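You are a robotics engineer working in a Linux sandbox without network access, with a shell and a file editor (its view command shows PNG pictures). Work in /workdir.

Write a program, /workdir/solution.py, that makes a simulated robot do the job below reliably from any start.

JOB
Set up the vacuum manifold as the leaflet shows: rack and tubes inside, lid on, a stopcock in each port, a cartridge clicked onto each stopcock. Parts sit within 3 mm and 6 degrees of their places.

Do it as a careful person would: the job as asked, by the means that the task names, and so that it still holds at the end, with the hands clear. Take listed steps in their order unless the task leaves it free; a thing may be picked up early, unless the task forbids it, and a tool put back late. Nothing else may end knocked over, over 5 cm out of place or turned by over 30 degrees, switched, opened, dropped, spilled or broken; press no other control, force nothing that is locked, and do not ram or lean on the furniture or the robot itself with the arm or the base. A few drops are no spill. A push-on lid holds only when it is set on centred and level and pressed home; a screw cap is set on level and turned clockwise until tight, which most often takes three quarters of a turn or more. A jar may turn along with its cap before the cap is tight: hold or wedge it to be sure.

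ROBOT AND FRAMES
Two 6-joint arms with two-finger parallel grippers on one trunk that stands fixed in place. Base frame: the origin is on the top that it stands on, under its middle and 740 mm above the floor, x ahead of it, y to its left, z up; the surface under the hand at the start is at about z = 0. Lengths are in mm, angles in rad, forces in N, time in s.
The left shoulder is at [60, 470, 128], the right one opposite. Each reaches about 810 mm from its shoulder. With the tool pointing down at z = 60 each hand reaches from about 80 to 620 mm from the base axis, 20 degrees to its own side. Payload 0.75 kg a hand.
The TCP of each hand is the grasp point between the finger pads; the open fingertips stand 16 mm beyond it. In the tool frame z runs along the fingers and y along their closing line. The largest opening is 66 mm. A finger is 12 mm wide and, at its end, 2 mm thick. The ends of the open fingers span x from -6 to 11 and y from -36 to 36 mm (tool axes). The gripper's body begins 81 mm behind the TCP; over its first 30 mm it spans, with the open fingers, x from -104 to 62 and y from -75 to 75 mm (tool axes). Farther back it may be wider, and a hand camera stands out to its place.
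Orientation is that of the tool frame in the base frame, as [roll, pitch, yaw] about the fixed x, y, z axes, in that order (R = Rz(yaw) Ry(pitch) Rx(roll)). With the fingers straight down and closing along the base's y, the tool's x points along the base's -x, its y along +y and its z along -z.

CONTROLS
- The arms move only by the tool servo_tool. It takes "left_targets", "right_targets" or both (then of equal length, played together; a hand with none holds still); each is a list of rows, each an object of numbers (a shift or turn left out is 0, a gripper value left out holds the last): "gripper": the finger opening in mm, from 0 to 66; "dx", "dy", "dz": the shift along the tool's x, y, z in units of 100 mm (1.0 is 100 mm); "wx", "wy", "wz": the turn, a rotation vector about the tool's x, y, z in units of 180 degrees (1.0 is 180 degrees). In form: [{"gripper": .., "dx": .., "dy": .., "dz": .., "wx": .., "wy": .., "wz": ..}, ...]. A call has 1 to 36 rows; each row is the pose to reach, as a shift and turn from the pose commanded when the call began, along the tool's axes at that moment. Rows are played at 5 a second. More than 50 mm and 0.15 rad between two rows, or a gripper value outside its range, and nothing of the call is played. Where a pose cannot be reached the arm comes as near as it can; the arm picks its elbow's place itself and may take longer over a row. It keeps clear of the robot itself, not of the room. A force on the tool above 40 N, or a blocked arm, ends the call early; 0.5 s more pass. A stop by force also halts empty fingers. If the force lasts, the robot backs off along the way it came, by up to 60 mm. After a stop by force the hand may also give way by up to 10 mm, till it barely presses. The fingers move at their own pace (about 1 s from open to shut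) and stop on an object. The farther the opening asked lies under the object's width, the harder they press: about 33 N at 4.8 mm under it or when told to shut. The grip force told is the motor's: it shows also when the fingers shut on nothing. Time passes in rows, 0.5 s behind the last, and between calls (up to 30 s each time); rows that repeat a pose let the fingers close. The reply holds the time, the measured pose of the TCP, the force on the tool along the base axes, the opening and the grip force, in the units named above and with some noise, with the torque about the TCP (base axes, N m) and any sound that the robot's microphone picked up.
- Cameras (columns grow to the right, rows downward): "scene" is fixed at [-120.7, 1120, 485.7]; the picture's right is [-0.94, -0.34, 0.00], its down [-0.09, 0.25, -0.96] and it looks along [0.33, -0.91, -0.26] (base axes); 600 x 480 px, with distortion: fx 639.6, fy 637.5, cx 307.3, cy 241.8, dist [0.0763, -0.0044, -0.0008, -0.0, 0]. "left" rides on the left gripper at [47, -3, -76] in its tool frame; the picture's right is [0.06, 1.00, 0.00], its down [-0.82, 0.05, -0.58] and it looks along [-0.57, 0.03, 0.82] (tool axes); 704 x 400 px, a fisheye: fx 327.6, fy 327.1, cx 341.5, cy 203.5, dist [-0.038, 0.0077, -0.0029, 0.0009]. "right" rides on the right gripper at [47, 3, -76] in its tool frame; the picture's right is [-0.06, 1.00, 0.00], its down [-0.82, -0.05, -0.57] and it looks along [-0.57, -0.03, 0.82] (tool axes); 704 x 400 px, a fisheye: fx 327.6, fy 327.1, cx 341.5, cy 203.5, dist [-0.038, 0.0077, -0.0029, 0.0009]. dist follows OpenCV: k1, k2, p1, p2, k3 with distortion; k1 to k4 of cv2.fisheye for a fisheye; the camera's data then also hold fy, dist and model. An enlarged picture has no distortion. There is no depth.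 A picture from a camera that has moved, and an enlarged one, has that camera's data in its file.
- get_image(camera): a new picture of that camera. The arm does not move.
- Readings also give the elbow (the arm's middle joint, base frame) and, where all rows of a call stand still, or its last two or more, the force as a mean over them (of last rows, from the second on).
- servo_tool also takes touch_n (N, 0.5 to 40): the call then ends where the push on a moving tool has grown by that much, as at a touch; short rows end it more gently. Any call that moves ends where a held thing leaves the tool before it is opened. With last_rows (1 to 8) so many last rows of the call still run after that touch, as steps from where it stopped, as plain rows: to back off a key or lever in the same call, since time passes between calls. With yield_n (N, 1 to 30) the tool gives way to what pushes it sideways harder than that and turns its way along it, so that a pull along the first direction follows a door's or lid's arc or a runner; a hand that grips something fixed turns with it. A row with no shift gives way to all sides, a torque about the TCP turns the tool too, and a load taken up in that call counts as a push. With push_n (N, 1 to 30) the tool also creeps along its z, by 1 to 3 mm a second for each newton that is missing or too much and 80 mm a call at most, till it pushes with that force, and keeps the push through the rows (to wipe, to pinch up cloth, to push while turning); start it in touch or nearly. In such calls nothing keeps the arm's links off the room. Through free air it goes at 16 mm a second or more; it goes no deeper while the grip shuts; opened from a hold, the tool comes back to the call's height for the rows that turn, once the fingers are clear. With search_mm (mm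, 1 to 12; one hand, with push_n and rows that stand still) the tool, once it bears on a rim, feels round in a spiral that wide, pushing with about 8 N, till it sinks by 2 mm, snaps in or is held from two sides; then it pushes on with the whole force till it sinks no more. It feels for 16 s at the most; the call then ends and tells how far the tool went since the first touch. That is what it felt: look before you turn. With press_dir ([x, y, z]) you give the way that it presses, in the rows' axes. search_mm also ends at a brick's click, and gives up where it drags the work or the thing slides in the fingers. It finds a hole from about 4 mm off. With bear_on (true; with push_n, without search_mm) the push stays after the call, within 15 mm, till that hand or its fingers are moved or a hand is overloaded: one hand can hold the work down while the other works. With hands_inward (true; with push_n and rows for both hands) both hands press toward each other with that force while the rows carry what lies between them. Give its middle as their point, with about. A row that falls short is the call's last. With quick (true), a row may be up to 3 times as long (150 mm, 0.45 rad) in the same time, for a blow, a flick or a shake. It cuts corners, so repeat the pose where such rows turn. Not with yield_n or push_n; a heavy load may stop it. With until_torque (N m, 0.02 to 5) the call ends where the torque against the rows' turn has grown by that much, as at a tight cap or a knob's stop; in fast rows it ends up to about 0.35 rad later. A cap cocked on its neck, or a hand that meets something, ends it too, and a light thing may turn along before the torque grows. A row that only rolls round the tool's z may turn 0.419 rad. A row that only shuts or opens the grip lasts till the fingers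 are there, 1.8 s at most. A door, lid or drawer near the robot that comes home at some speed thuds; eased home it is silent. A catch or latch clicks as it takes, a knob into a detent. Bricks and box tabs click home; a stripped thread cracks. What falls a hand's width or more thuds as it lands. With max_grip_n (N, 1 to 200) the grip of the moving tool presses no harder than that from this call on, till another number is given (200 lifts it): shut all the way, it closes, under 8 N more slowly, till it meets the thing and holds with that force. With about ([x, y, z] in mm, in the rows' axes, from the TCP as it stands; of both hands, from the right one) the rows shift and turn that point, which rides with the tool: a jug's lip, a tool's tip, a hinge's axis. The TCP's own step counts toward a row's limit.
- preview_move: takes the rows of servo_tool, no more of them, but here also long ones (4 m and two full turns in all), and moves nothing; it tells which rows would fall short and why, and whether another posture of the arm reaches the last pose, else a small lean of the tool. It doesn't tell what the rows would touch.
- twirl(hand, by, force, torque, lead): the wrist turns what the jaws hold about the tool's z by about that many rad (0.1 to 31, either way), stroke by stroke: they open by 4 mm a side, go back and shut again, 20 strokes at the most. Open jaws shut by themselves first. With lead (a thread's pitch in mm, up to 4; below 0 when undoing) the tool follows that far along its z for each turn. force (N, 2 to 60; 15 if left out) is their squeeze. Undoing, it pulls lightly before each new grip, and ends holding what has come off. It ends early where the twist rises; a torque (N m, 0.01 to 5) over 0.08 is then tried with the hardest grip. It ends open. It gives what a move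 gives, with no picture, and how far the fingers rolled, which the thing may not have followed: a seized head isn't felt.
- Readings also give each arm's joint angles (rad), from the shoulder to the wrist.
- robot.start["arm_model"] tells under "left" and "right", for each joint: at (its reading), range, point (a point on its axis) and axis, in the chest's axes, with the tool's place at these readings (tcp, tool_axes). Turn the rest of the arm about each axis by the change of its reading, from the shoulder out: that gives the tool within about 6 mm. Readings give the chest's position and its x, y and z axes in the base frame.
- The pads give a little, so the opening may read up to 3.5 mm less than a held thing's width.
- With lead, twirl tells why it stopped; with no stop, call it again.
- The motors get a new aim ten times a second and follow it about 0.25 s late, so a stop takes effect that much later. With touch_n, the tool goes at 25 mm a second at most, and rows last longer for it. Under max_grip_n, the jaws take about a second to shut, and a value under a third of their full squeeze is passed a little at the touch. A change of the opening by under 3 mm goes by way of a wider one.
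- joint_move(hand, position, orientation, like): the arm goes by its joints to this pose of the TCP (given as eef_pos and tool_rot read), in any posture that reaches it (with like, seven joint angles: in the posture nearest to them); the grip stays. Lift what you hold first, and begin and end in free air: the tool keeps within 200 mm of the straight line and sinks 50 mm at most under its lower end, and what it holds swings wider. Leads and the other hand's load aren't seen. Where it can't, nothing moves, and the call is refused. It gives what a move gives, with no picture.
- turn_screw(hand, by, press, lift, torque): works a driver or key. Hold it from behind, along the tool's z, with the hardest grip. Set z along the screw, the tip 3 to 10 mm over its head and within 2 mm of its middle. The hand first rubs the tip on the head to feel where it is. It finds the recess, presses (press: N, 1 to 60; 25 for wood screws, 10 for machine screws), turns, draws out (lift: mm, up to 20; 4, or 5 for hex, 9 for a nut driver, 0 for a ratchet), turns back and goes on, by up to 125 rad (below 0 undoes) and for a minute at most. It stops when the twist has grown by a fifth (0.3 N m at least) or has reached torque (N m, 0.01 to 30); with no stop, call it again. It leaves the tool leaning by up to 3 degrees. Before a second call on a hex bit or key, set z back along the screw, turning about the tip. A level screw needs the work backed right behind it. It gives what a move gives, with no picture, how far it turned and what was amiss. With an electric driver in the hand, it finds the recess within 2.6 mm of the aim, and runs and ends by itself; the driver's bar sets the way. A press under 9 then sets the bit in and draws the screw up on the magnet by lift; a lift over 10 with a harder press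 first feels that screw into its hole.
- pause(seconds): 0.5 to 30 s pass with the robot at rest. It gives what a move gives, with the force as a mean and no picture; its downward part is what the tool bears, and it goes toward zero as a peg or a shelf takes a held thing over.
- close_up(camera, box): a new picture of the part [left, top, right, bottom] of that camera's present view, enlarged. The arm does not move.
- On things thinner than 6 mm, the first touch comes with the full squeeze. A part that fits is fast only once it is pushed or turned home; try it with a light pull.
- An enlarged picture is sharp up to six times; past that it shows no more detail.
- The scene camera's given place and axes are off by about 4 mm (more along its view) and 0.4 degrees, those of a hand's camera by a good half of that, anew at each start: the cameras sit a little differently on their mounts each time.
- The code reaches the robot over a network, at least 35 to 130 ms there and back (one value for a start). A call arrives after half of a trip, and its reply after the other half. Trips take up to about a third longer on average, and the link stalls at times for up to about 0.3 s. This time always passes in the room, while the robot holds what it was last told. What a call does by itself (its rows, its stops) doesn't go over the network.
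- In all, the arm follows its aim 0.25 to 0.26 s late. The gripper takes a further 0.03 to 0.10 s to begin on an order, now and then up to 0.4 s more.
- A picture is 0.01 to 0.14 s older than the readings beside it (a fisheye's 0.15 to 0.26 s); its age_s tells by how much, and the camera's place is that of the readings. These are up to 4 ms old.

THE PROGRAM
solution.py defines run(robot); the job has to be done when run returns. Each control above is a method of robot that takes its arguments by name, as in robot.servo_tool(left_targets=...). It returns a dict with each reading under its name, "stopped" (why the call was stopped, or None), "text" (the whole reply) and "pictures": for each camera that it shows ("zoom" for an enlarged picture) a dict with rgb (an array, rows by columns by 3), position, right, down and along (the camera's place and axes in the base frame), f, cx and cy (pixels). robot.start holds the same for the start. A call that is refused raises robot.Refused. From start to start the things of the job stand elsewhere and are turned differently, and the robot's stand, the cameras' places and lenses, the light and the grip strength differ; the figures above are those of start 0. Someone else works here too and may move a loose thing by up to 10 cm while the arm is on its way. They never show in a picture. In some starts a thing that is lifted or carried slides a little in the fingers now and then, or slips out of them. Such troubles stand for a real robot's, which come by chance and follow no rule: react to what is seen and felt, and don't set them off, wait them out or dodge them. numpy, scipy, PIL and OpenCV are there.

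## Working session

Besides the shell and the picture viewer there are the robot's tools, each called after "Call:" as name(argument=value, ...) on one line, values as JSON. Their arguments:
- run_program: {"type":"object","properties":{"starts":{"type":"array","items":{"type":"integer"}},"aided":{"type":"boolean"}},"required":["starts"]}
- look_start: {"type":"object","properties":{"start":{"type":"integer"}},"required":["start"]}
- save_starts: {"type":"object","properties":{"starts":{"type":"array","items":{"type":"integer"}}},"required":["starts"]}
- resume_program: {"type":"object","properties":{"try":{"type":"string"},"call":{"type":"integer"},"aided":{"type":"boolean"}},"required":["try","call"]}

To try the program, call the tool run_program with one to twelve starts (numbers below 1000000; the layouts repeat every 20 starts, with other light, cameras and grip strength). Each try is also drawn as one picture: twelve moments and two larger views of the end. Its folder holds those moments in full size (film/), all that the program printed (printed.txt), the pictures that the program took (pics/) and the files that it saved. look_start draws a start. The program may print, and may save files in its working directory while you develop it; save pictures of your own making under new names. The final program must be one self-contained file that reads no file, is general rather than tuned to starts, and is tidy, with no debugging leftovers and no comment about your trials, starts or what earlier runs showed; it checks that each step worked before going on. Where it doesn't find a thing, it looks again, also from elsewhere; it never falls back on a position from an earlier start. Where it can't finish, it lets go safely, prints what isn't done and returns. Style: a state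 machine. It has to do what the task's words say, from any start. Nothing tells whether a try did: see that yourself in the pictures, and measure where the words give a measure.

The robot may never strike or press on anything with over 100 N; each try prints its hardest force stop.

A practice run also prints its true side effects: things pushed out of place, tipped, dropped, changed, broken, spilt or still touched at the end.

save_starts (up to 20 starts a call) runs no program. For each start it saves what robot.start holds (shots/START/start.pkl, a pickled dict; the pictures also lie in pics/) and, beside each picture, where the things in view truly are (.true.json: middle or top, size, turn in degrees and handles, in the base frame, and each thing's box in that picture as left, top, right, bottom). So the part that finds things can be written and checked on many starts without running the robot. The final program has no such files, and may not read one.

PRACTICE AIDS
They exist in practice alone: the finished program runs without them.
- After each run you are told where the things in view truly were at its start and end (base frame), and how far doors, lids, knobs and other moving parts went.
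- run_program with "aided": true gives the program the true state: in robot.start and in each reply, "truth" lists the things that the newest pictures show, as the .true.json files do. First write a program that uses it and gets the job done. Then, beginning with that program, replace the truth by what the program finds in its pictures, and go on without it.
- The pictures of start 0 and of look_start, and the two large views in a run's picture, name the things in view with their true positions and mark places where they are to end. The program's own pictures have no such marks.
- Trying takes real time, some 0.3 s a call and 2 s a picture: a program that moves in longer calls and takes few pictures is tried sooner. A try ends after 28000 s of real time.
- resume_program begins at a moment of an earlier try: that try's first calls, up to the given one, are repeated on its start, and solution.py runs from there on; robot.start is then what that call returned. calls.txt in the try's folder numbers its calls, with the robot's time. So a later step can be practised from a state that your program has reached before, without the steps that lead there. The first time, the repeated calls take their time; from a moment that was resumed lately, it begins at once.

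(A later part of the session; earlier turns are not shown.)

Call:
run_program(starts=[130,131,133,134], aided=true)

```text
start 130: the program ran to its end; ended at 1191 s after 598 calls; force stops 0; side effects: none; picture: runs/037_start130/film.png
truly, at the start (base frame, mm): vacuum tank middle [335.0, -5.0, 61.0], turned -90.0 degrees; collection rack middle [191.0, 291.0, 52.0], turned -99.0 degrees; collection tube middle [314.0, 333.0, 49.0], turned -99.0 degrees; collection tube middle [304.0, 272.0, 49.0], turned -99.0 degrees; collection tube middle [294.0, 211.0, 49.0], turned -99.0 degrees; collection tube middle [398.0, 320.0, 49.0], turned -99.0 degrees; collection tube middle [388.0, 258.0, 49.0], turned -99.0 degrees; collection tube middle [378.0, 197.0, 49.0], turned -99.0 degrees; manifold lid middle [245.0, -280.0, 24.0], turned -90.0 degrees; stopcock middle [490.0, -343.0, 23.0], turned -118.0 degrees; stopcock middle [248.0, 44.0, 19.0], turned 92.0 degrees; stopcock middle [97.0, -59.0, 19.0], turned -159.0 degrees; stopcock middle [319.0, -482.0, 19.0], turned 83.0 degrees; stopcock middle [563.0, -253.0, 19.0], turned 58.0 degrees; stopcock middle [476.0, -272.0, 23.0], turned 107.0 degrees; extraction cartridge middle [406.0, -141.0, 8.0], turned -90.0 degrees
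truly, at the end (base frame, mm): vacuum tank middle [335.0, -5.0, 61.0], turned -90.0 degrees; collection rack middle [346.0, -5.0, 63.0], turned 90.0 degrees; collection tube middle [345.0, 77.0, 64.0], turned -180.0 degrees; collection tube middle [346.0, 17.0, 64.0], turned -179.0 degrees; collection tube middle [346.0, 47.0, 64.0], turned -39.0 degrees; collection tube middle [346.0, -88.0, 64.0], turned 0.0 degrees; collection tube middle [345.0, -56.0, 64.0], turned -169.0 degrees; collection tube middle [346.0, -27.0, 64.0], turned -179.0 degrees; manifold lid middle [344.0, -6.0, 134.0], turned 90.0 degrees; stopcock middle [341.0, -88.0, 151.0], turned -89.0 degrees; stopcock middle [341.0, 76.0, 151.0], turned -90.0 degrees; stopcock middle [340.0, 46.0, 151.0], turned -90.0 degrees; stopcock middle [340.0, -58.0, 151.0], turned -90.0 degrees; stopcock middle [340.0, -28.0, 151.0], turned -90.0 degrees; stopcock middle [340.0, 16.0, 151.0], turned -91.0 degrees; extraction cartridge middle [344.0, -28.0, 198.0], turned -161.0 degrees
cpu 68 [1, 6, 1, 6, 6] troubles 0

start 131: the program ran to its end; ended at 1356 s after 637 calls; force stops 0; side effects: none; picture: runs/037_start131/film.png
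truly, at the start (base frame, mm): vacuum tank middle [335.0, -5.0, 61.0], turned -90.0 degrees; collection rack middle [184.0, 254.0, 52.0], turned -108.0 degrees; collection tube middle [306.0, 318.0, 49.0], turned -93.0 degrees; collection tube middle [303.0, 256.0, 49.0], turned -93.0 degrees; collection tube middle [299.0, 194.0, 49.0], turned -93.0 degrees; collection tube middle [391.0, 313.0, 49.0], turned -93.0 degrees; collection tube middle [387.0, 251.0, 49.0], turned -93.0 degrees; collection tube middle [384.0, 189.0, 49.0], turned -93.0 degrees; manifold lid middle [245.0, -280.0, 24.0], turned -90.0 degrees; stopcock middle [414.0, -242.0, 23.0], turned 127.0 degrees; stopcock middle [176.0, 77.0, 19.0], turned -139.0 degrees; stopcock middle [333.0, -148.0, 19.0], turned -128.0 degrees; stopcock middle [477.0, -92.0, 19.0], turned 8.0 degrees; stopcock middle [407.0, -142.0, 19.0], turned -111.0 degrees; stopcock middle [499.0, -382.0, 23.0], turned -167.0 degrees; extraction cartridge middle [216.0, -73.0, 9.0], turned -119.0 degrees
truly, at the end (base frame, mm): vacuum tank middle [335.0, -5.0, 61.0], turned -90.0 degrees; collection rack middle [345.0, -6.0, 63.0], turned 90.0 degrees; collection tube middle [345.0, -27.0, 64.0], turned 180.0 degrees; collection tube middle [346.0, 16.0, 64.0], turned -180.0 degrees; collection tube middle [345.0, 45.0, 64.0], turned 180.0 degrees; collection tube middle [346.0, -89.0, 64.0], turned 0.0 degrees; collection tube middle [345.0, -58.0, 64.0], turned -170.0 degrees; manifold lid middle [344.0, -5.0, 134.0], turned 90.0 degrees; stopcock middle [340.0, -58.0, 151.0], turned -89.0 degrees; stopcock middle [340.0, 77.0, 151.0], turned -90.0 degrees; stopcock middle [340.0, -28.0, 151.0], turned -90.0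 degrees; stopcock middle [340.0, 46.0, 151.0], turned -90.0 degrees; stopcock middle [341.0, 17.0, 151.0], turned -91.0 degrees; stopcock middle [340.0, -87.0, 151.0], turned -90.0 degrees; extraction cartridge middle [344.0, -87.0, 198.0], turned -114.0 degrees; extraction cartridge middle [344.0, -58.0, 198.0], turned -73.0 degrees
cpu 77 [1, 6, 1, 6, 6] troubles 0

start 133: the program ran to its end; ended at 1396 s after 691 calls; force stops 0; side effects: none; picture: runs/037_start133/film.png
truly, at the start (base frame, mm): vacuum tank middle [322.0, 14.0, 61.0], turned -94.0 degrees; collection rack middle [250.0, 270.0, 52.0], turned -90.0 degrees; collection tube middle [365.0, 332.0, 49.0], turned -90.0 degrees; collection tube middle [365.0, 270.0, 49.0], turned -90.0 degrees; collection tube middle [365.0, 208.0, 49.0], turned -90.0 degrees; collection tube middle [450.0, 332.0, 49.0], turned -90.0 degrees; collection tube middle [450.0, 270.0, 49.0], turned -90.0 degrees; collection tube middle [450.0, 208.0, 49.0], turned -90.0 degrees; manifold lid middle [245.0, -280.0, 24.0], turned -90.0 degrees; stopcock middle [249.0, -142.0, 19.0], turned 177.0 degrees; stopcock middle [314.0, -199.0, 23.0], turned -32.0 degrees; stopcock middle [205.0, -18.0, 19.0], turned -165.0 degrees; stopcock middle [330.0, -235.0, 23.0], turned -167.0 degrees; stopcock middle [431.0, -46.0, 19.0], turned 41.0 degrees; stopcock middle [663.0, -280.0, 19.0], turned 76.0 degrees; extraction cartridge middle [537.0, -303.0, 9.0], turned 2.0 degrees
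truly, at the end (base frame, mm): vacuum tank middle [322.0, 14.0, 61.0], turned -94.0 degrees; collection rack middle [333.0, 14.0, 63.0], turned -94.0 degrees; collection tube middle [327.0, -68.0, 64.0], turned -174.0 degrees; collection tube middle [338.0, 65.0, 64.0], turned 176.0 degrees; collection tube middle [339.0, 96.0, 64.0], turned 176.0 degrees; collection tube middle [330.0, -38.0, 64.0], turned 176.0 degrees; collection tube middle [331.0, -9.0, 64.0], turned -4.0 degrees; collection tube middle [334.0, 36.0, 64.0], turned 176.0 degrees; manifold lid middle [332.0, 13.0, 134.0], turned 86.0 degrees; stopcock middle [322.0, -69.0, 151.0], turned -94.0 degrees; stopcock middle [324.0, -39.0, 151.0], turned -95.0 degrees; stopcock middle [334.0, 95.0, 151.0], turned -94.0 degrees; stopcock middle [326.0, -9.0, 151.0], turned -95.0 degrees; stopcock middle [332.0, 65.0, 151.0], turned -94.0 degrees; stopcock middle [329.0, 35.0, 151.0], turned -94.0 degrees; extraction cartridge middle [326.0, -69.0, 198.0], turned 50.0 degrees
cpu 92 [1, 6, 1, 6, 6] troubles 2

start 134: the program ran to its end; ended at 1378 s after 658 calls; force stops 0; side effects: none; picture: runs/037_start134/film.png
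truly, at the start (base frame, mm): vacuum tank middle [266.0, -10.0, 61.0], turned 166.0 degrees; collection rack middle [180.0, 247.0, 52.0], turned -85.0 degrees; collection tube middle [290.0, 318.0, 49.0], turned -85.0 degrees; collection tube middle [295.0, 257.0, 49.0], turned -85.0 degrees; collection tube middle [300.0, 195.0, 49.0], turned -85.0 degrees; collection tube middle [374.0, 326.0, 49.0], turned -85.0 degrees; collection tube middle [379.0, 264.0, 49.0], turned -85.0 degrees; collection tube middle [385.0, 202.0, 49.0], turned -85.0 degrees; manifold lid middle [245.0, -280.0, 24.0], turned -90.0 degrees; stopcock middle [285.0, -435.0, 19.0], turned -139.0 degrees; stopcock middle [417.0, -143.0, 19.0], turned 127.0 degrees; stopcock middle [487.0, -20.0, 19.0], turned -136.0 degrees; stopcock middle [391.0, -193.0, 23.0], turned -6.0 degrees; stopcock middle [521.0, -343.0, 19.0], turned 34.0 degrees; stopcock middle [392.0, -250.0, 11.0], turned -144.0 degrees; extraction cartridge middle [86.0, -225.0, 9.0], turned -122.0 degrees
truly, at the end (base frame, mm): vacuum tank middle [266.0, -10.0, 61.0], turned 166.0 degrees; collection rack middle [264.0, -20.0, 63.0], turned -14.0 degrees; collection tube middle [184.0, -1.0, 64.0], turned -104.0 degrees; collection tube middle [242.0, -16.0, 64.0], turned -104.0 degrees; collection tube middle [213.0, -7.0, 64.0], turned -105.0 degrees; collection tube middle [314.0, -34.0, 64.0], turned -105.0 degrees; collection tube middle [285.0, -26.0, 64.0], turned -105.0 degrees; collection tube middle [344.0, -42.0, 64.0], turned -115.0 degrees; manifold lid middle [264.0, -21.0, 134.0], turned -14.0 degrees; stopcock middle [215.0, -5.0, 151.0], turned 165.0 degrees; stopcock middle [315.0, -31.0, 151.0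], turned 165.0 degrees; stopcock middle [286.0, -23.0, 151.0], turned 165.0 degrees; stopcock middle [244.0, -12.0, 151.0], turned 168.0 degrees; stopcock middle [185.0, 3.0, 151.0], turned 168.0 degrees; stopcock middle [345.0, -38.0, 151.0], turned 166.0 degrees; extraction cartridge middle [184.0, -1.0, 198.0], turned -38.0 degrees
cpu 71 [1, 6, 1, 6, 6] troubles 1
```

```bash
cd /workdir; for s in 130 131 133 134; do echo == $s; grep -n '!!\|STOP\|Traceback' runs/037_start$s/log.txt; head -8 runs/037_start$s/log.txt | cut -c1-200; head -5 runs/037_start$s/calls.txt | cut -c1-300; done
```

```text
== 130
177:!! the stopcock did not go in
c0 p0 3s begin 
c2 p0 7s survey finge*+8 NEW:tube 90 NEW:rack96 NEW:lid82 NEW:tank81
c5 p1 18s survey finge*+9 rack+8 tank+6 lid+6 tT+8 NEW:parts74 NEW:leafl62
c8 p2 21s survey finge*+9 tank+8 pT+6 lid+7 tT+7 leafl+6
c10 p3 24s survey lid+8 rack+8 tT+7 tank+8 pT+8
c12 p4 34s survey finge*+8 tank+9 tT+8 leafl+8
c15 p5 45s survey pT-5(c0.5l0.4s1) tank+8 lid+6 leafl+7
c18 p6 56s survey tank+8 rack+9 tT+8 lid+9 pT+7
1 0.8 s joint_move
2 2.7 s servo_tool
3 3.6 s joint_move
4 6.8 s servo_tool
5 6.9 s close_up
== 131
274:!! the cartridge did not go in
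c0 p0 8s begin 
c4 p0 11s survey finge*+9 NEW:tube 84 NEW:rack93 NEW:tank91 NEW:leafl72
c6 p1 20s survey finge*+8 tank+8 NEW:parts77 NEW:lid87
c9 p2 29s survey finge*+10 lid+8 tank+8 pT+9 tT+8 rack+8 leafl+7
c12 p3 40s survey finge*+10 lid+7 pT+8 tank+8
c15 p4 52s survey rack+9 tT+9 leafl+8
c18 p5 55s survey tank+9 rack+9 lid+9 tT+8
c20 p6 61s survey pT+8 tT+6 tank+10 leafl+7
1 0.8 s joint_move
2 5.1 s servo_tool
3 5.9 s joint_move
4 8.2 s servo_tool
5 10.9 s servo_tool
== 133
157:!! the stopcock did not go in
314:    STOP stopped in row 29 (right hand): the held thing left the tool; the commanded pose is now the measured one
316:!! carry: the right arm stopped: stopped in row 29 (right hand): the held thing left the tool; the commanded pose is now the measured one
320:!! miss: the cartridge did not show where it was
c0 p0 6s begin 
c4 p0 8s survey finge*+8 NEW:tube 85 NEW:parts83 NEW:rack85 NEW:tank87
c6 p1 18s survey finge*+9 tank-3(c0.1l0.1s1) pT+7 rack+7 NEW:lid87
c9 p2 21s survey finge*+10 lid+9 pT+9 rack+9 tank+9 tT+7
c11 p3 27s survey finge*+9 tank+9 lid+8 tT+9
c14 p4 32s survey rack+9 tT+8
c16 p5 43s survey lid+9 pT+9 tank+8 NEW:leafl58
c19 p6 54s survey tank+8 rack+9 tT+7 pT+8
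1 0.8 s joint_move
2 2.5 s servo_tool
3 3.3 s joint_move
4 5.9 s servo_tool
5 8.5 s servo_tool
== 134
337:!! the stopcock did not go in
359:!! the stopcock did not go in
380:!! the stopcock did not go in
381:!! jammed: taking it out for a new approach
    TEXT 1 head pan, tilt: [0.009, 1.094]
    TEXT 2 head pan, tilt: [0.009, 1.094]
    TEXT 3 head pan, tilt: [0.009, 1.094]
    TEXT 4 head pan, tilt: [0.009, 1.094]
c0 p0 8s begin 
    TEXT 5 head pan, tilt: [0.009, 1.094]
c4 p0 11s survey finge*+9 NEW:tube 83 NEW:parts77 NEW:rack94 NEW:tank69
    TEXT 7 head pan, tilt: [0.009, 1.094]
1 1.3 s joint_move
2 5.5 s servo_tool
3 6.3 s joint_move
4 8.5 s servo_tool
5 11.2 s servo_tool
```

View /workdir/runs/037_start134/film.png

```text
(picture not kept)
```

```bash
cd /workdir && cat src/a_geo.py src/b_mod.py
```

```text
"""Sets up the vacuum manifold: rack, tubes, lid, stopcocks, cartridges, in that order.

Things are found by fitting the edges of simple solid models to hand-camera close-ups. One Kalman
filter holds their poses together with the arms' joint errors and the cameras' mounting errors.
A state machine (class Job) takes each part through look, grasp, carry, align, insert and check.
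Lengths are in mm, angles in rad, forces in N.
"""
import itertools
from collections import Counter, namedtuple
from contextlib import suppress
from functools import lru_cache

import cv2
import numpy as np
from scipy.optimize import linear_sum_assignment
from scipy.sparse.csgraph import dijkstra

DEG = np.pi / 180
X, Y, Z = np.eye(3)
CROSS = np.cross(np.eye(3), np.eye(3)[:, None]).reshape(3, 9)
RANDOM = np.random.default_rng(0)


class Trouble(Exception):
    """A step did not work."""


# ---------------------------------------------------------------- poses (single or stacked)

def norm(v):
    return np.sqrt(np.einsum('...i,...i->...', v, v))


def unit(v):
    v = np.asarray(v, float)
    return v / (norm(v)[..., None] + 1e-12)


def skew(v):
    return (np.asarray(v, float) @ CROSS).reshape(*np.shape(v), 3)


def pose(shift=(0, 0, 0), turn=(0, 0, 0)):
    """The pose with this origin and rotation vector."""
    shift, turn = np.broadcast_arrays(np.asarray(shift, float), np.asarray(turn, float))
    angle, axis = norm(turn)[..., None, None], unit(turn)
    T = np.zeros(shift.shape[:-1] + (4, 4))
    T[..., :3, :3] = (np.cos(angle) * np.eye(3) + np.sin(angle) * skew(axis)
                      + (1 - np.cos(angle)) * axis[..., None] * axis[..., None, :])
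    T[..., :3, 3], T[..., 3, 3] = shift, 1
    return T


def turned(axis, angle):
    return pose(turn=np.multiply.outer(angle, axis))


def inverse(T):
    return np.linalg.inv(T)


def carry(T, points):
    return np.asarray(points, float) @ np.swapaxes(T[..., :3, :3], -1, -2) + T[..., None, :3, 3]


def place(T, point):
    return T[..., :3, :3] @ np.asarray(point, float) + T[..., :3, 3]


def nudged(T, step):
    """T shifted by step[:3] and turned about its own origin by step[3:], both in the outer axes."""
    step = np.asarray(step, float)
    out = pose(turn=step[..., 3:]) @ T
    out[..., :3, 3] = T[..., :3, 3] + step[..., :3]
    return out


def between(A, B):
    """The step that nudges A to B."""
    return np.r_[B[:3, 3] - A[:3, 3], cv2.Rodrigues(B[:3, :3] @ A[:3, :3].T)[0].ravel()]


def scatter(S, shape):
    return RANDOM.multivariate_normal(np.zeros(6), S, shape, check_valid='ignore')


def heading(v):
    return np.arctan2(v[..., 1], v[..., 0])


def grid(*axes):
    return np.array(list(itertools.product(*axes)), float)


def pointing(yaw, tilt):
    """The tool turned fingers down and back towards yaw; tilt > 0 swings the fingers that way."""
    return turned(Z, yaw) @ turned(Y, np.pi - np.asarray(tilt))


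# ---------------------------------------------------------------- solids

PAINT = {  # brightness, red - green, yellow - blue: against the table top
    'white': (.25, 0, 0), 'metal': (.05, 0, 0), 'pale': (-.1, 0, 0), 'grey': (-.35, 0, 0), 'dark': (-1, 0, 0), 'hole': (-1.5, 0, 0),
    'blue': (-.4, -.25, -.5), 'green': (-.5, -.45, .1), 'red': (-.4, .65, .37), 'cream': (.05, .06, .17),
    'brass': (-.2, .25, .6)}


class Block:
    """A box in the frame `on`; with top = (x0, y0, x1, y1) it tapers to that rectangle."""

    def __init__(self, low, high, paint='dark', creases=True, top=None, on=np.eye(4)):
        self.paint, self.creases = paint, creases
        ends = [(low[0], low[1], high[0], high[1]), top or (low[0], low[1], high[0], high[1])]
        c = carry(on, [[[(ends[k][2 * i], ends[k][2 * j + 1], (low[2], high[2])[k]) for k in (0, 1)]
                        for j in (0, 1)] for i in (0, 1)])
        self.corners, self.size = c.reshape(-1, 3), max(np.subtract(high, low))
        faces = [np.take(c, side, axis) for axis in range(3) for side in (0, 1)]
        normals = unit([np.cross(f[1, 0] - f[0, 0], f[0, 1] - f[0, 0]) for f in faces])
        middles = np.array([f.mean((0, 1)) for f in faces])
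        self.normals = normals * np.sign(((middles - self.corners.mean(0)) * normals).sum(1))[:, None]
        self.levels = (middles * self.normals).sum(1)
        self.rims = [(np.take(np.take(c, j, b), i, a), 2 * a + i, 2 * b + j)
                     for a, b in ((0, 1), (0, 2), (1, 2)) for i in (0, 1) for j in (0, 1)]

    def edges(self, eye, step):
        """Runs of (points, tangents, outward directions) on the edges that face the eye."""
        facing = self.normals @ eye > self.levels
        for (a, b), f, g in self.rims:
            if facing[f] != facing[g] or (facing[f] and self.creases):
                n = int(norm(b - a) / step + .7)
                along = (np.arange(n)[:, None] + .5) / max(n, 1)
                yield a + along * (b - a), unit(b - a) + 0 * along, self.normals[f] + self.normals[g] + 0 * along

    def hit(self, eye, rays, shrink):
        """Where eye + t * ray enters the solid."""
        slope = self.normals @ rays.T + 1e-12
        t = (self.levels - shrink - self.normals @ eye)[:, None] / slope
        enter, leave = np.where(slope < 0, t, -np.inf).max(0), np.where(slope > 0, t, np.inf).min(0)
        return np.where((enter < leave) & (leave > 0), enter, np.inf)

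    def distance(self, points):
        out = self.normals @ points.T - self.levels[:, None]
        out = np.maximum(out[0::2], out[1::2])
        return np.sqrt((np.maximum(out, 0) ** 2).sum(0)) + np.minimum(out.max(0), 0)


class Rod:
    """A cylinder from a to b; ends tells which of its two circles show as edges."""

    def __init__(self, a, b, radius, paint='dark', ends=(True, True)):
        self.a, self.b, self.radius, self.paint, self.ends = np.array(a, float), np.array(b, float), radius, paint, ends
        self.length, self.axis = norm(self.b - self.a), unit(self.b - self.a)
        u = unit(np.cross(self.axis, Y if abs(self.axis[1]) < .9 else X))
        self.across = np.array([u, np.cross(self.axis, u)])
        self.corners = np.concatenate([end + radius * self.ring(8) for end in (self.a, self.b)])

    def ring(self, n):
        angle = (np.arange(n) + .5) * 2 * np.pi / n
        return np.c_[np.cos(angle), np.sin(angle)] @ self.across

    def edges(self, eye, step):
        ring, flat = self.ring(max(int(2 * np.pi * self.radius / step), 4)), self.length < .1
        for end, out, shows in zip((self.a, self.b), (-self.axis, self.axis), self.ends):
            if shows:
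                seen = ring[((ring @ (eye - end) > self.radius) & (not flat)) | (out @ (eye - end) > 0)]
                yield end + self.radius * seen, np.cross(self.axis, seen), seen + out * (not flat)
        aside = (eye - self.a) @ self.across.T @ self.across
        if not flat and norm(aside) > self.radius:
            n, cos = int(self.length / step + .7), self.radius / norm(aside)
            along = (np.arange(n)[:, None] + .5) / max(n, 1)
            for side in (-1, 1):
                out = unit(aside) * cos + side * np.cross(self.axis, unit(aside)) * np.sqrt(1 - cos * cos)
                yield self.a + self.radius * out + along * (self.b - self.a), self.axis + 0 * along, out + 0 * along

    def hit(self, eye, rays, shrink):
        start, aside, slope = self.across @ (eye - self.a), rays @ self.across.T, rays @ self.axis + 1e-12
        a, b = (aside * aside).sum(1) + 1e-12, aside @ start
        square = b * b - a * (start @ start - (self.radius - shrink) ** 2)
        root, inset = np.sqrt(np.maximum(square, 0)), min(shrink, self.length / 3)
        caps = (np.array([[inset], [self.length - inset]]) - self.axis @ (eye - self.a)) / slope
        enter, leave = np.maximum((-b - root) / a, caps.min(0)), np.minimum((-b + root) / a, caps.max(0))
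        return np.where((square > 0) & (enter < leave) & (leave > 0), enter, np.inf)

    def distance(self, points):
        u, v, w = np.r_[self.across, [self.axis]] @ (points - self.a).T
        out, past = np.hypot(u, v) - self.radius, np.abs(w - self.length / 2) - self.length / 2
        return np.hypot(np.maximum(out, 0), np.maximum(past, 0)) + np.minimum(np.maximum(out, past), 0)


def slab(x, y, z0, z1, paint='dark', creases=True, at=(0, 0)):
    return Block((at[0] - x, at[1] - y, z0), (at[0] + x, at[1] + y, z1), paint, creases)


def post(radius, z0, z1, paint='dark', ends=(True, True), at=(0, 0)):
    return Rod((*at, z0), (*at, z1), radius, paint, ends)


def disc(radius, z, paint='hole', at=(0, 0)):
    return post(radius, z - .02, z + .04, paint, (False, True), at)


def first_hit(solids, eye, points, shrink=0.):
    """How far along each sight line to the points the first opaque solid comes."""
    return np.min([s.hit(eye, points - eye, shrink) for s in solids if s.paint != 'glass'], 0)


def shade(solids, eye, points):
    """The colour along each sight line, paler for each pane of glass in front."""
    t, glass = np.array([s.hit(eye, points - eye, 0) for s in solids]), np.array([s.paint == 'glass' for s in solids])
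    first, paints = t[~glass].min(0), np.array([PAINT[s.paint] for s in solids if s.paint != 'glass'])
    return paints[t[~glass].argmin(0)] * (np.isfinite(first) * .55 ** (t[glass] < first).sum(0))[:, None]


def outline(solids, eye, step):
    """Visible edge points with their tangents, outward directions and the colour step going inward."""
    points, tangents, out = (np.concatenate(column) for column in zip(*(run for s in solids for run in s.edges(eye, step))))
    side = unit(np.cross(tangents, points - eye))
    side *= np.where((side * out).sum(1) < 0, -1, 1)[:, None]
    seen = first_hit(solids, eye, points, .1) > 1 - .15 / norm(points - eye)
    points, tangents, side = points[seen], tangents[seen], side[seen]
    contrast = np.subtract(*np.split(shade(solids, eye, np.r_[points - .3 * side, points + .3 * side]), 2))
    contrast[norm(contrast[:, 1:]) > .2, 0] = 0
    return points, tangents, side, contrast


# ---------------------------------------------------------------- the things (origins at bottom centre)

BIG = ('tube tray', 'parts tray', 'rack', 'lid', 'tank', 'leaflet')
ROUND = ('tube', 'cartridge')
SLOTS = (-82, -52, -22, 22, 52, 82)
OPEN = 66
BARS = (19, 104)
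LEAN = turned(X, 60 * DEG)  # the leaflet's


def tray(*bars):
    rims = [slab(2.3, 122.4, 2.6, 10.6, 'dark', False, (x, 0)) for x in (-161.7, 161.7)]
    rims += [slab(159.4, 2.3, 2.6, 10.6, 'dark', False, (0, y)) for y in (-120.1, 120.1)]
    return [slab(160.5, 119, 0, 4, 'dark', False), *rims, *bars]


def printed(left, bottom, width, height, paint, slant=0., depths=(0, .5)):
    """A patch on the leaflet."""
    shear = np.eye(4)
    shear[1, 0] = slant
    return Block((0, 0, depths[0]), (width, height, depths[1]), paint, False, on=LEAN @ pose((left, bottom, 0)) @ shear)


SHAPES = {
    'tank': [slab(112, 46, 3, 14.5, 'dark', False), slab(108, 42, 0, 3, 'dark', False),
             *(slab(112, 5, 14.5, 121, 'glass', False, (0, y)) for y in (-41, 41)),
             *(slab(5, 36, 14.5, 121, 'glass', False, (x, 0)) for x in (-107, 107)),
             Rod((-86, -46, 30), (-86, -52, 30), 6.8, 'brass'), Rod((-86, -52, 30), (-86, -66, 30), 3.1, 'brass'),
             Rod((86, -46, 40), (86, -58, 40), 16.4, 'white'), Block((-42, -46.3, 4.5), (42, -46, 13), 'white', False)],
    'rack': [slab(99, 33, 0, 4, 'blue'), slab(99, 13.6, 4, 9.5, 'blue'), slab(99, 20, 50, 55, 'blue'),
             *(slab(2, 11.2, 9.5, 50, 'blue', at=(x, 0)) for x in (-97, 0, 97)), slab(7.8, 6.8, 55, 96, 'blue'),
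             *(disc(8.5, z, 'blue', (x, 0)) for x in SLOTS for z in (9.5, 55))],
    'tube': [post(8, 0, 90, 'white'), disc(7, 90, 'white')],
    'lid': [slab(101, 35, 0, 8, 'white', False), slab(111.8, 45.8, 8, 16, 'white'), slab(7.6, 15.5, 16, 40, 'white'),
            *(post(7.75, 16, 29.7, 'metal', (False, True), (x, 0)) for x in SLOTS), *(disc(4.4, 29.7, 'pale', (x, 0)) for x in SLOTS)],
    'stopcock': [post(2.9, 0, 11, 'cream', (True, False)), post(6.2, 11, 36.9, 'cream'), disc(3.2, 36.9, 'pale'),
                 Rod((0, 7.5, 18), (0, -8.6, 18), 4, 'red'), Block((-1.4, -13.9, 12), (1.4, -8.6, 23.9), 'red', False)],
    'cartridge': [post(2.15, 0, 8, 'white', (True, False)), post(7.8, 8, 54, 'white', (True, False)),
                  post(7.82, 54, 66, 'green'), post(7.8, 66, 72, 'white', (False, False)), post(10, 72, 74, 'white')],
    'tube tray': tray(*(slab(16, 90, 4, 36, at=(x, 0)) for x in BARS)),
    'parts tray': tray(slab(11, 112, 4, 18, at=(BARS[0], 0)), slab(13, 112, 4, 31, at=(BARS[1], 0)),
                       *(disc(r, z, 'hole', (x, y)) for r, z, x in zip((3.45, 8.4), (18, 31), BARS) for y in range(-95, 96, 38))),
    'leaflet': [printed(-210, 1, 420, 302, 'white', 0, (-3, 0)), printed(-198, 279, 268, 19, 'pale'), printed(109, 50, 92, 39, 'pale'),
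                *(printed(x, y, 11, 22, 'dark') for x, y in ((-201, 249), (-97, 249), (6, 249), (109, 249), (-200, 114), (-97, 114))),
                *(printed(*patch, -.25) for patch in ((-198, 172, 93, 61, 'grey'), (-95, 172, 93, 61, 'pale'), (8, 172, 93, 61, 'pale'),
                                                      (111, 168, 93, 75, 'pale'), (-196, 31, 91, 60, 'pale'),
                                                      (-85, 27, 73, 48, 'pale'), (7, 38, 92, 62, 'grey')))],
}
SEATS = {  # in the leaflet's order: the owner, the places on it, how deep the part goes in
    'rack': ('tank', [(0, 0, 14.5)], 106.5),
    'tube': ('rack', [(x, 0, 4) for x in SLOTS], 51),
    'lid': ('tank', [(0, 0, 114)], 7),
    'stopcock': ('lid', [(x, 0, 18.8) for x in SLOTS], 11),
    'cartridge': ('stopcock', [(0, 0, 28.7)], 8.2)}
STATIONS = {  # where a part can stand to be gripped anew
    'tube': ('tube tray', [(x, y, 4) for x in BARS for y in (-62, 0, 62)], 32),
    'stopcock': ('parts tray', [(BARS[0], y, 7) for y in range(-95, 96, 38)], 11),
    'cartridge': ('parts tray', [(BARS[1], y, 4) for y in range(-95, 96, 38)], 27)}
POLE = [post(50, 0, 115), Rod((-10, 0, 110), (-298, 0, 1000), 26)]


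@lru_cache(None)
def bounds(kind):
    corners = np.concatenate([solid.corners for solid in SHAPES[kind]])
    return Block(corners.min(0), corners.max(0))


def fingers(gap, length, base, tip, end=16):
    """Both fingers in the tool frame, from their sections (x0, y0, x1, y1) beyond the jaw's face."""
    def section(corners, side):
        y0, y1 = sorted(side * (gap / 2 + y) for y in corners[1::2])
        return corners[0], y0, corners[2], y1
    return [Block((*section(base, side)[:2], 16 - length), (*section(base, side)[2:], end), 'dark', False, section(tip, side))
            for side in (-1, 1)]


SHAPES['fingertips'] = fingers(OPEN, 20, (-9, 1.8, 11.7, 11.5), (-1.5, -.1, 8.4, 1.5))


def jaws(gap):
    """All of the hand that its camera has in view."""
    return fingers(gap, 62, (-26, 3.5, 22, 27), (-2, 0, 8.5, 2)) + fingers(gap, 80, (-45, 8, 26, 52), (-25, 5, 22, 36), -41)


# ---------------------------------------------------------------- an arm's kinematics (single or stacked)

SHOULDERS = {'left': (60, 470, 128), 'right': (60, -470, 128)}
LINKS = ((0, 0, 0), (0, 0, 0), (60, 0, 300), (0, 0, 300), (0, 0, 0), (0, 0, 0))
AXES = np.array([Z, Y, Y, Z, Y, Z])
HAND = 199.7
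LOWEST = np.array([-2.9, -1.7, .42, -2.9, .25, -2.9])
HIGHEST = np.array([2.9, 1.15, 2.7, 2.9, 2.15, 2.9])


def frames(side, q):
    """The frame behind each joint, and last the tool's."""
    T, out = pose(SHOULDERS[side]), []
    for i, (link, axis) in enumerate(zip(LINKS, AXES)):
        T = T @ pose(link, np.multiply.outer(q[..., i], axis))
        out.append(T)
    return np.array(out + [T @ pose(HAND * Z)])


def jacobian(side, q):
    F = frames(side, q)
    axes = np.einsum('nij,nj->ni', F[:6, :3, :3], AXES)
    return np.c_[np.cross(axes, F[6, :3, 3] - F[:6, :3, 3]), axes].T


def joints(side, T):
    """The elbow-up joint angles for a tool pose; beyond its length the arm is stretched out."""
    wrist = place(T, -HAND * Z) - SHOULDERS[side]
    upper, fore, bend = norm(LINKS[2]), norm(LINKS[3]), np.arctan2(LINKS[2][0], LINKS[2][2])
    cos = (norm(wrist) ** 2 - upper ** 2 - fore ** 2) / (2 * upper * fore)
    elbow = np.arccos(np.clip(cos, -1, 1))
    lean = np.arctan2(norm(wrist[..., :2]), wrist[..., 2]) - np.arctan2(fore * np.sin(elbow), upper + fore * cos)
    M = turned(Y, -lean - elbow) @ turned(Z, -heading(wrist)) @ T
    return np.stack([heading(wrist), lean - bend, elbow + bend, heading(M[..., 2]),
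                     np.arccos(np.clip(M[..., 2, 2], -1, 1)), np.arctan2(M[..., 2, 1], -M[..., 2, 0])], -1)


def within(q):
    return ((q > LOWEST) & (q < HIGHEST)).all(-1)
```

```bash
cd /workdir && cat src/c_vis.py src/d_filter.py
```

```text
# ---------------------------------------------------------------- pictures and edge fitting

def sample(image, pixels):
    flat = pixels.reshape(-1, 2).astype(np.float32)
    rows = np.concatenate([flat, np.zeros((-len(flat) % 512, 2), np.float32)]).reshape(-1, 512, 2)
    out = cv2.remap(image, rows, None, cv2.INTER_LINEAR, borderMode=cv2.BORDER_REPLICATE)
    return out.reshape(-1, 3)[:len(flat)].reshape(pixels.shape[:-1] + (3,))


def response(step, contrast):
    """How well a measured colour step agrees with the expected one; weak ones may go either way."""
    size = np.sqrt((step * step) @ np.float32([1, 2, 2]))
    signed = (step * unit(contrast).astype(np.float32)).sum(-1)
    sure = (np.abs(contrast[..., 0]) > .3) | (norm(contrast[..., 1:]) > .2)
    return np.where(sure, signed, np.maximum(signed, .7 * size))


@lru_cache(None)
def template(kind, direction):
    """A few edge points of that kind as seen from that direction, favouring the ones that stand out."""
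    box = bounds(kind)
    points, _, side, contrast = outline(SHAPES[kind], box.corners.mean(0) + 350 * unit(direction), box.size / 35)
    worth = np.cumsum(np.minimum(norm(contrast), .5) + .06)
    return np.float32([points, side, contrast])[:, np.searchsorted(worth, (np.arange(56) + .5) / 56 * worth[-1])]


class Picture:
    """A close-up. Poses handed to its methods are in the camera's frame."""

    def __init__(self, data, arm):
        self.arm, self.f, self.middle = arm, data['f'], np.array([data['cx'], data['cy']])
        rgb = cv2.GaussianBlur(np.asarray(data['rgb'], np.float32), (0, 0), .8)
        plain = rgb[::6, ::6].reshape(-1, 3)
        plain = plain[(plain.min(1) > 40) & (plain.max(1) < np.minimum(250, 1.35 * plain.min(1)))]
        white = np.median(plain / plain.mean(1, keepdims=True), 0) if len(plain) > 200 else np.ones(3)
        mix = np.array([[1 / 3, 1 / 3, 1 / 3], [1, -1, 0], [.5, .5, -1]]) / white
        self.levels = [cv2.transform(rgb, mix)]
        for _ in range(4):
            self.levels.append(cv2.pyrDown(self.levels[-1]))
        self.free = np.zeros(rgb.shape[:2], bool)
        self.free[3:-3, 3:-3] = True
        self.apart = self.free.copy()  # from the fingers

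    def pixels(self, points):
        return points[..., :2] * (self.f / np.maximum(points[..., 2:], 2)) + self.middle.astype(points.dtype)

    def rays(self, pixels):
        flat = (np.asarray(pixels, float) - self.middle) / self.f
        return unit(np.concatenate([flat, np.ones_like(flat[..., :1])], -1))

    def depths(self, solids, M, margin):
        """How far away these solids, grown by the margin, are at each pixel."""
        (rows, columns), back = self.free.shape, inverse(M)
        rays = self.rays(np.mgrid[2:columns:4, 2:rows:4].T)
        depths = first_hit(solids, back[:3, 3], carry(back, rays.reshape(-1, 3)), -margin)
        return cv2.resize(depths.reshape(rays.shape[:2]), (columns, rows), interpolation=cv2.INTER_NEAREST)

    def shows(self, pixels, apart=False):
        rows, columns = self.free.shape
        at = np.clip(pixels[..., 1], 0, rows - 1).astype(int), np.clip(pixels[..., 0], 0, columns - 1).astype(int)
        return (self.apart if apart else self.free)[at]

    def coloured(self, paint):
        light, red, yellow = np.moveaxis(self.levels[0], -1, 0)
        red, yellow = red / (light + 15), yellow / (light + 15)
        return self.free & {'red': (red > .42) & (red > 1.15 * yellow), 'green': (red < -.27) & (yellow > -.12)}[paint]

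    def specks(self, channel, least, most):
        """How each pixel's colour differs from those round it, and sight lines to the highest peaks in that channel."""
        colour = self.levels[0] / (self.levels[0][..., :1] + 15)
        tint = (cv2.GaussianBlur(colour, (0, 0), 1) - cv2.GaussianBlur(colour, (0, 0), 7)) * self.free[..., None]
        height = tint[..., channel]
        peaks = np.argwhere((height == cv2.dilate(height, np.ones((5, 5)))) & (height > least) & (colour[..., channel] > least))
        return tint, self.rays(peaks[np.argsort(-height[tuple(peaks.T)])[:most], ::-1])

    def blobs(self, paint):
        """Sight lines to the patches of that colour, with their solid angles."""
        _, _, stats, middles = cv2.connectedComponentsWithStats(self.coloured(paint).astype(np.uint8))
        return [(ray, area * ray[2] ** 3 / self.f ** 2)
                for ray, area in zip(self.rays(middles[1:]), stats[1:, 4]) if area >= 6]

    def support(self, kind, poses, blur, plain):
        """For each pose, the evidence for that kind's edges, from blur mm to both sides; plain weighs the uncoloured ones."""
        eyes = unit(-np.einsum('nji,nj->ni', poses[:, :3, :3], place(poses, bounds(kind).corners.mean(0))))
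        keys, which = np.unique(np.round(eyes * 3.5).astype(int), axis=0, return_inverse=True)
        points, side, contrast = np.stack([template(kind, tuple(key)) for key in keys], 1)[:, which.ravel()]
        level = int(np.clip(np.log2(blur * self.f / max(np.median(poses[:, 2, 3]), 50)) + .3, 0, len(self.levels) - 1))
        poses = poses.astype(np.float32)
        inner, outer = (self.pixels((points + sign * np.float32(blur) * side) @ poses[:, :3, :3].transpose(0, 2, 1)
                                    + poses[:, None, :3, 3]) for sign in (-1, 1))
        a, b = (sample(self.levels[level], at / 2 ** level) for at in (inner, outer))
        evidence = response((a - b) / ((a + b)[..., :1] / 2 + 15), contrast)
        vivid = norm(contrast[..., 1:]) > .2
        evidence = np.tanh(evidence / np.where(vivid, .4, np.clip(blur / 10, .08, .25))) * (self.shows(inner) & self.shows(outer))
        weights = np.where(vivid, 1, plain)
        return (evidence * weights).sum(1) / (weights.sum(1) + 3)

    def sift(self, kind, poses, S, blurs, pivot=(0, 0, 0), plain=1., keep=30):
        """Keeps the best supported poses and scatters new ones round them, ever more finely; best first."""
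        for blur, finer in zip(blurs, blurs[1:]):
            best = poses[np.argsort(-self.support(kind, poses, blur, plain))[:keep]]
            steps = scatter(S * (finer / blurs[0]) ** 2, (12, len(best)))
            poses = np.r_[best, (nudged(best @ pose(pivot), steps) @ pose(np.negative(pivot))).reshape(-1, 4, 4)]
        return poses[np.argsort(-self.support(kind, poses, blurs[-1], plain))]


class Fit:
    """Draws a model's edges onto those in the picture, from the pose M and within the prior (M0, S)."""

    def __init__(self, picture, edges, M, M0, S, reaches):
        self.M, self.count, self.matched, self.least, self.colour, self.merit, self.surprise = M, 0, 0, 0, 0, 0, 0
        stiffness = np.linalg.inv(S + 1e-8 * np.eye(6))
        fineness = max(1, .13 * picture.f / M[2, 3])
        for reach in (int(reach * fineness) for reach in reaches):
            points, tangents, side, contrast = edges(self.M)
            arms = points @ self.M[:3, :3].T
            seen = arms + self.M[:3, 3]
            at = picture.pixels(seen)
            keep = picture.shows(at)
            if keep.sum() < 8:
                return
            arms, seen, at = arms[keep], seen[keep], at[keep]
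            contrast = contrast[keep] * picture.shows(at, True)[:, None]
            along = unit(picture.pixels(seen + .1 * tangents[keep] @ self.M[:3, :3].T) - at)
            across = along[:, ::-1] * [-1, 1]
            outward = picture.pixels(seen + .1 * side[keep] @ self.M[:3, :3].T) - at
            across *= np.where((outward * across).sum(1) < 0, -1, 1)[:, None]
            offsets, strength = self.peaks(picture, at, along, across, contrast, reach + 2)
            slope = np.c_[across, -(across * seen[:, :2]).sum(1) / seen[:, 2]] * picture.f / seen[:, 2:]
            J = np.c_[slope, np.cross(arms, slope)]
            step, rows, astray = np.zeros(6), np.arange(len(J)), between(M0, self.M)
            for scale in np.geomspace(reach, max(reach / 3, .7), 4):
                weights = strength / (1 + ((offsets - (J @ step)[:, None]) / scale) ** 2) ** 2
                best = weights.argmax(1)
                weighted = J.T * weights[rows, best] * (.15 / scale ** 2)
                self.H, pull = weighted @ J, weighted @ offsets[rows, best]
                step = np.linalg.solve(self.H + stiffness, pull - stiffness @ astray)
            self.M, self.pull = nudged(self.M, step), pull - self.H @ step
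        tolerance = max(1.1, .25 * picture.f / self.M[2, 3])
        good = (np.abs(offsets[rows, best] - J @ step) < tolerance) & (strength[rows, best] > 0)
        bright, plain = norm(contrast[:, 1:]) > .35, np.clip(norm(contrast), .1, .3)
        self.count, self.matched = len(J), np.average(good, weights=plain)
        whole, found = ((J.T * (plain * these)) @ J + 5 * stiffness for these in (1, good))
        self.least = np.linalg.eigvals(np.linalg.solve(whole, found)).real.min()  # the share matched in the worst direction
        self.colour = good[bright].mean() if bright.sum() > 5 else self.matched
        self.merit = (good * np.sqrt(strength[rows, best])).sum() / (len(J) + 10) * (1 + .3 * self.least)
        astray = between(M0, self.M)
        self.surprise = astray @ stiffness @ astray

    def sound(self):
        return self.matched > .55 and self.colour > .45 and self.least > .15 and self.surprise < 30

    @staticmethod
    def peaks(picture, at, along, across, contrast, reach):
        """The candidate edges on a short line across each model edge: offsets in pixels, and weights."""
        line = at[:, None] + np.arange(-reach - 2, reach + 3)[:, None] * across[:, None]
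        profile = sum(sample(picture.levels[0], line + d * along[:, None]) for d in (-1.5, 0, 1.5)) / 3
        step = (profile[:, :-2] - profile[:, 2:]) / (profile[..., :1].mean(1, keepdims=True) + 15)
        r = response(step, contrast[:, None]) * picture.shows(line[:, 1:-1])
        a, b, c = r[:, :-2], r[:, 1:-1], r[:, 2:]
        peak = (b > a) & (b >= c) & (b > np.clip(3.5 * np.median(np.abs(np.diff(step[..., 0]))), .01, .025))
        offsets = np.arange(-reach, reach + 1) + peak * .5 * (a - c) / np.where(peak, a - 2 * b + c, 1)
        b = b * peak
        return offsets, np.clip(b / .2, 0, 1) ** .7 * np.sqrt(b / (b.max(1, keepdims=True) + 1e-6))


# ---------------------------------------------------------------- the filter

def spread(shift, degrees):
    """The covariance of a step."""
    return np.diag(np.r_[np.broadcast_to(shift, 3), np.broadcast_to(degrees, 3) * DEG] ** 2)


def loosely(kind, T, shift, degrees):
    """The covariance of a step that takes a part at T about its middle; a round part's spin is left out."""
    moved = twice(T) @ lever(-bounds(kind).corners.mean(0))
    return moved @ spread(shift, (degrees, degrees, degrees * (kind not in ROUND))) @ moved.T


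def lever(arm):
    """Maps a body's step at one point to its step at another, arm away."""
    return np.eye(6) - np.kron([[0, 1], [0, 0]], skew(arm))


def twice(T):
    return np.kron(np.eye(2), T[:3, :3])


class Node:
    """A pose on a parent's (or on the table), with six uncertain numbers in the filter."""

    def __init__(self, world, parent, local, doubt):
        self.world, self.parent, self.local, self.first = world, parent, local, (local, doubt)
        self.rows = slice(len(world.P), len(world.P) + 6)
        world.P = np.pad(world.P, (0, 6))
        world.nodes.append(self)
        self.blur(doubt)

    @property
    def pose(self):
        return self.parent.pose @ self.local if self.parent else self.local

    def slope(self):
        """How the filter's numbers nudge this pose."""
        J, above = np.zeros((6, len(self.world.P))), np.eye(4)
        if self.parent:
            above = self.parent.pose
            J = lever(above[:3, :3] @ self.local[:3, 3]) @ self.parent.slope()
        J[:, self.rows] += twice(above)
        return J

    def seen_from(self, frame):
        """This pose in another node's frame, and its slope."""
        if frame is None:
            return self.pose, self.slope()
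        A, B = frame.pose, self.pose
        return inverse(A) @ B, twice(A).T @ (self.slope() - lever(B[:3, 3] - A[:3, 3]) @ frame.slope())

    def expected(self, frame):
        M, J = self.seen_from(frame)
        return M, J @ self.world.P @ J.T

    def correct(self, step):
        self.local = nudged(self.local, step)

    def blur(self, doubt):
        self.world.P[self.rows, self.rows] += doubt

    def attach(self, parent, doubt):
        """From now on it rides on that parent."""
        self.local, J = self.seen_from(parent)
        self.parent, P = parent, self.world.P
        P[self.rows] = J @ P
        P[:, self.rows] = P @ J.T
        self.blur(doubt)

    def reset(self, parent, local, doubt):
        self.parent, self.local = parent, local
        self.world.P[self.rows], self.world.P[:, self.rows] = 0, 0
        self.blur(doubt)

    def observe(self, frame, M, H, pull=0, floor=0):
        """Takes in that this pose is M in that frame, with information H; floor is what no measure resolves."""
        P, applied = self.world.P, np.zeros(len(self.world.P))
        for _ in range(2):
            now, J = self.seen_from(frame)
            gain = P @ J.T @ np.linalg.inv(np.eye(6) + H @ (J @ P @ J.T + floor))
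            total = gain @ (H @ (between(now, M) + J @ applied) + pull)
            for node in self.world.nodes:
                node.correct((total - applied)[node.rows])
            applied = total
        P -= gain @ H @ J @ P
        P[:] = (P + P.T) / 2


PLAY = {  # how far a seated part can be from its place, with a spin of 0 where that does not show
    'rack': spread((2, 2, .1), (.05, .05, 1)), 'tube': spread((.5, .5, .3), (.7, .7, 0)),
    'lid': spread((.7, .7, .2), (.1, .1, .3)), 'stopcock': spread((.2, .2, .3), (.6, .6, 6)),
    'cartridge': spread((.2, .2, .3), (.6, .6, 0))}


class Thing(Node):
    def __init__(self, world, kind, parent, local, doubt):
        super().__init__(world, parent, local, doubt)
        self.kind, self.solids, self.box = kind, SHAPES[kind], bounds(kind)
        self.seat, self.misses, self.clicked, self.settled = None, 0, False, False

    @property
    def middle(self):
        return place(self.pose, self.box.corners.mean(0))

    @property
    def corners(self):
        return carry(self.pose, self.box.corners)

    @property
    def base(self):
        """The lowest thing of the stack that it is part of."""
        return self.parent.base if isinstance(self.parent, Thing) else self

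    def distance(self, points):
        return self.box.distance(carry(inverse(self.pose), points))

    def leeway(self):
        """The covariance of a shift that it may have had unseen."""
        if self.settled:
            return PLAY[self.kind]
        if self.kind in BIG and not self.seat and not isinstance(self.parent, Arm):
            return spread((3, 3, .1), (.05, .05, 2))
        return loosely(self.kind, self.local, 5 if self.kind in BIG else 3, 400 / self.box.size)

    def jostle(self):
        """A seated part may shift within its play."""
        if self.settled:
            self.blur(PLAY[self.kind] / 9)

    def settle(self, local):
        """Takes in that it is down in its seat, at about this pose on its parent."""
        self.observe(self.parent, local, np.linalg.pinv(PLAY[self.kind]))
        self.settled = True
```

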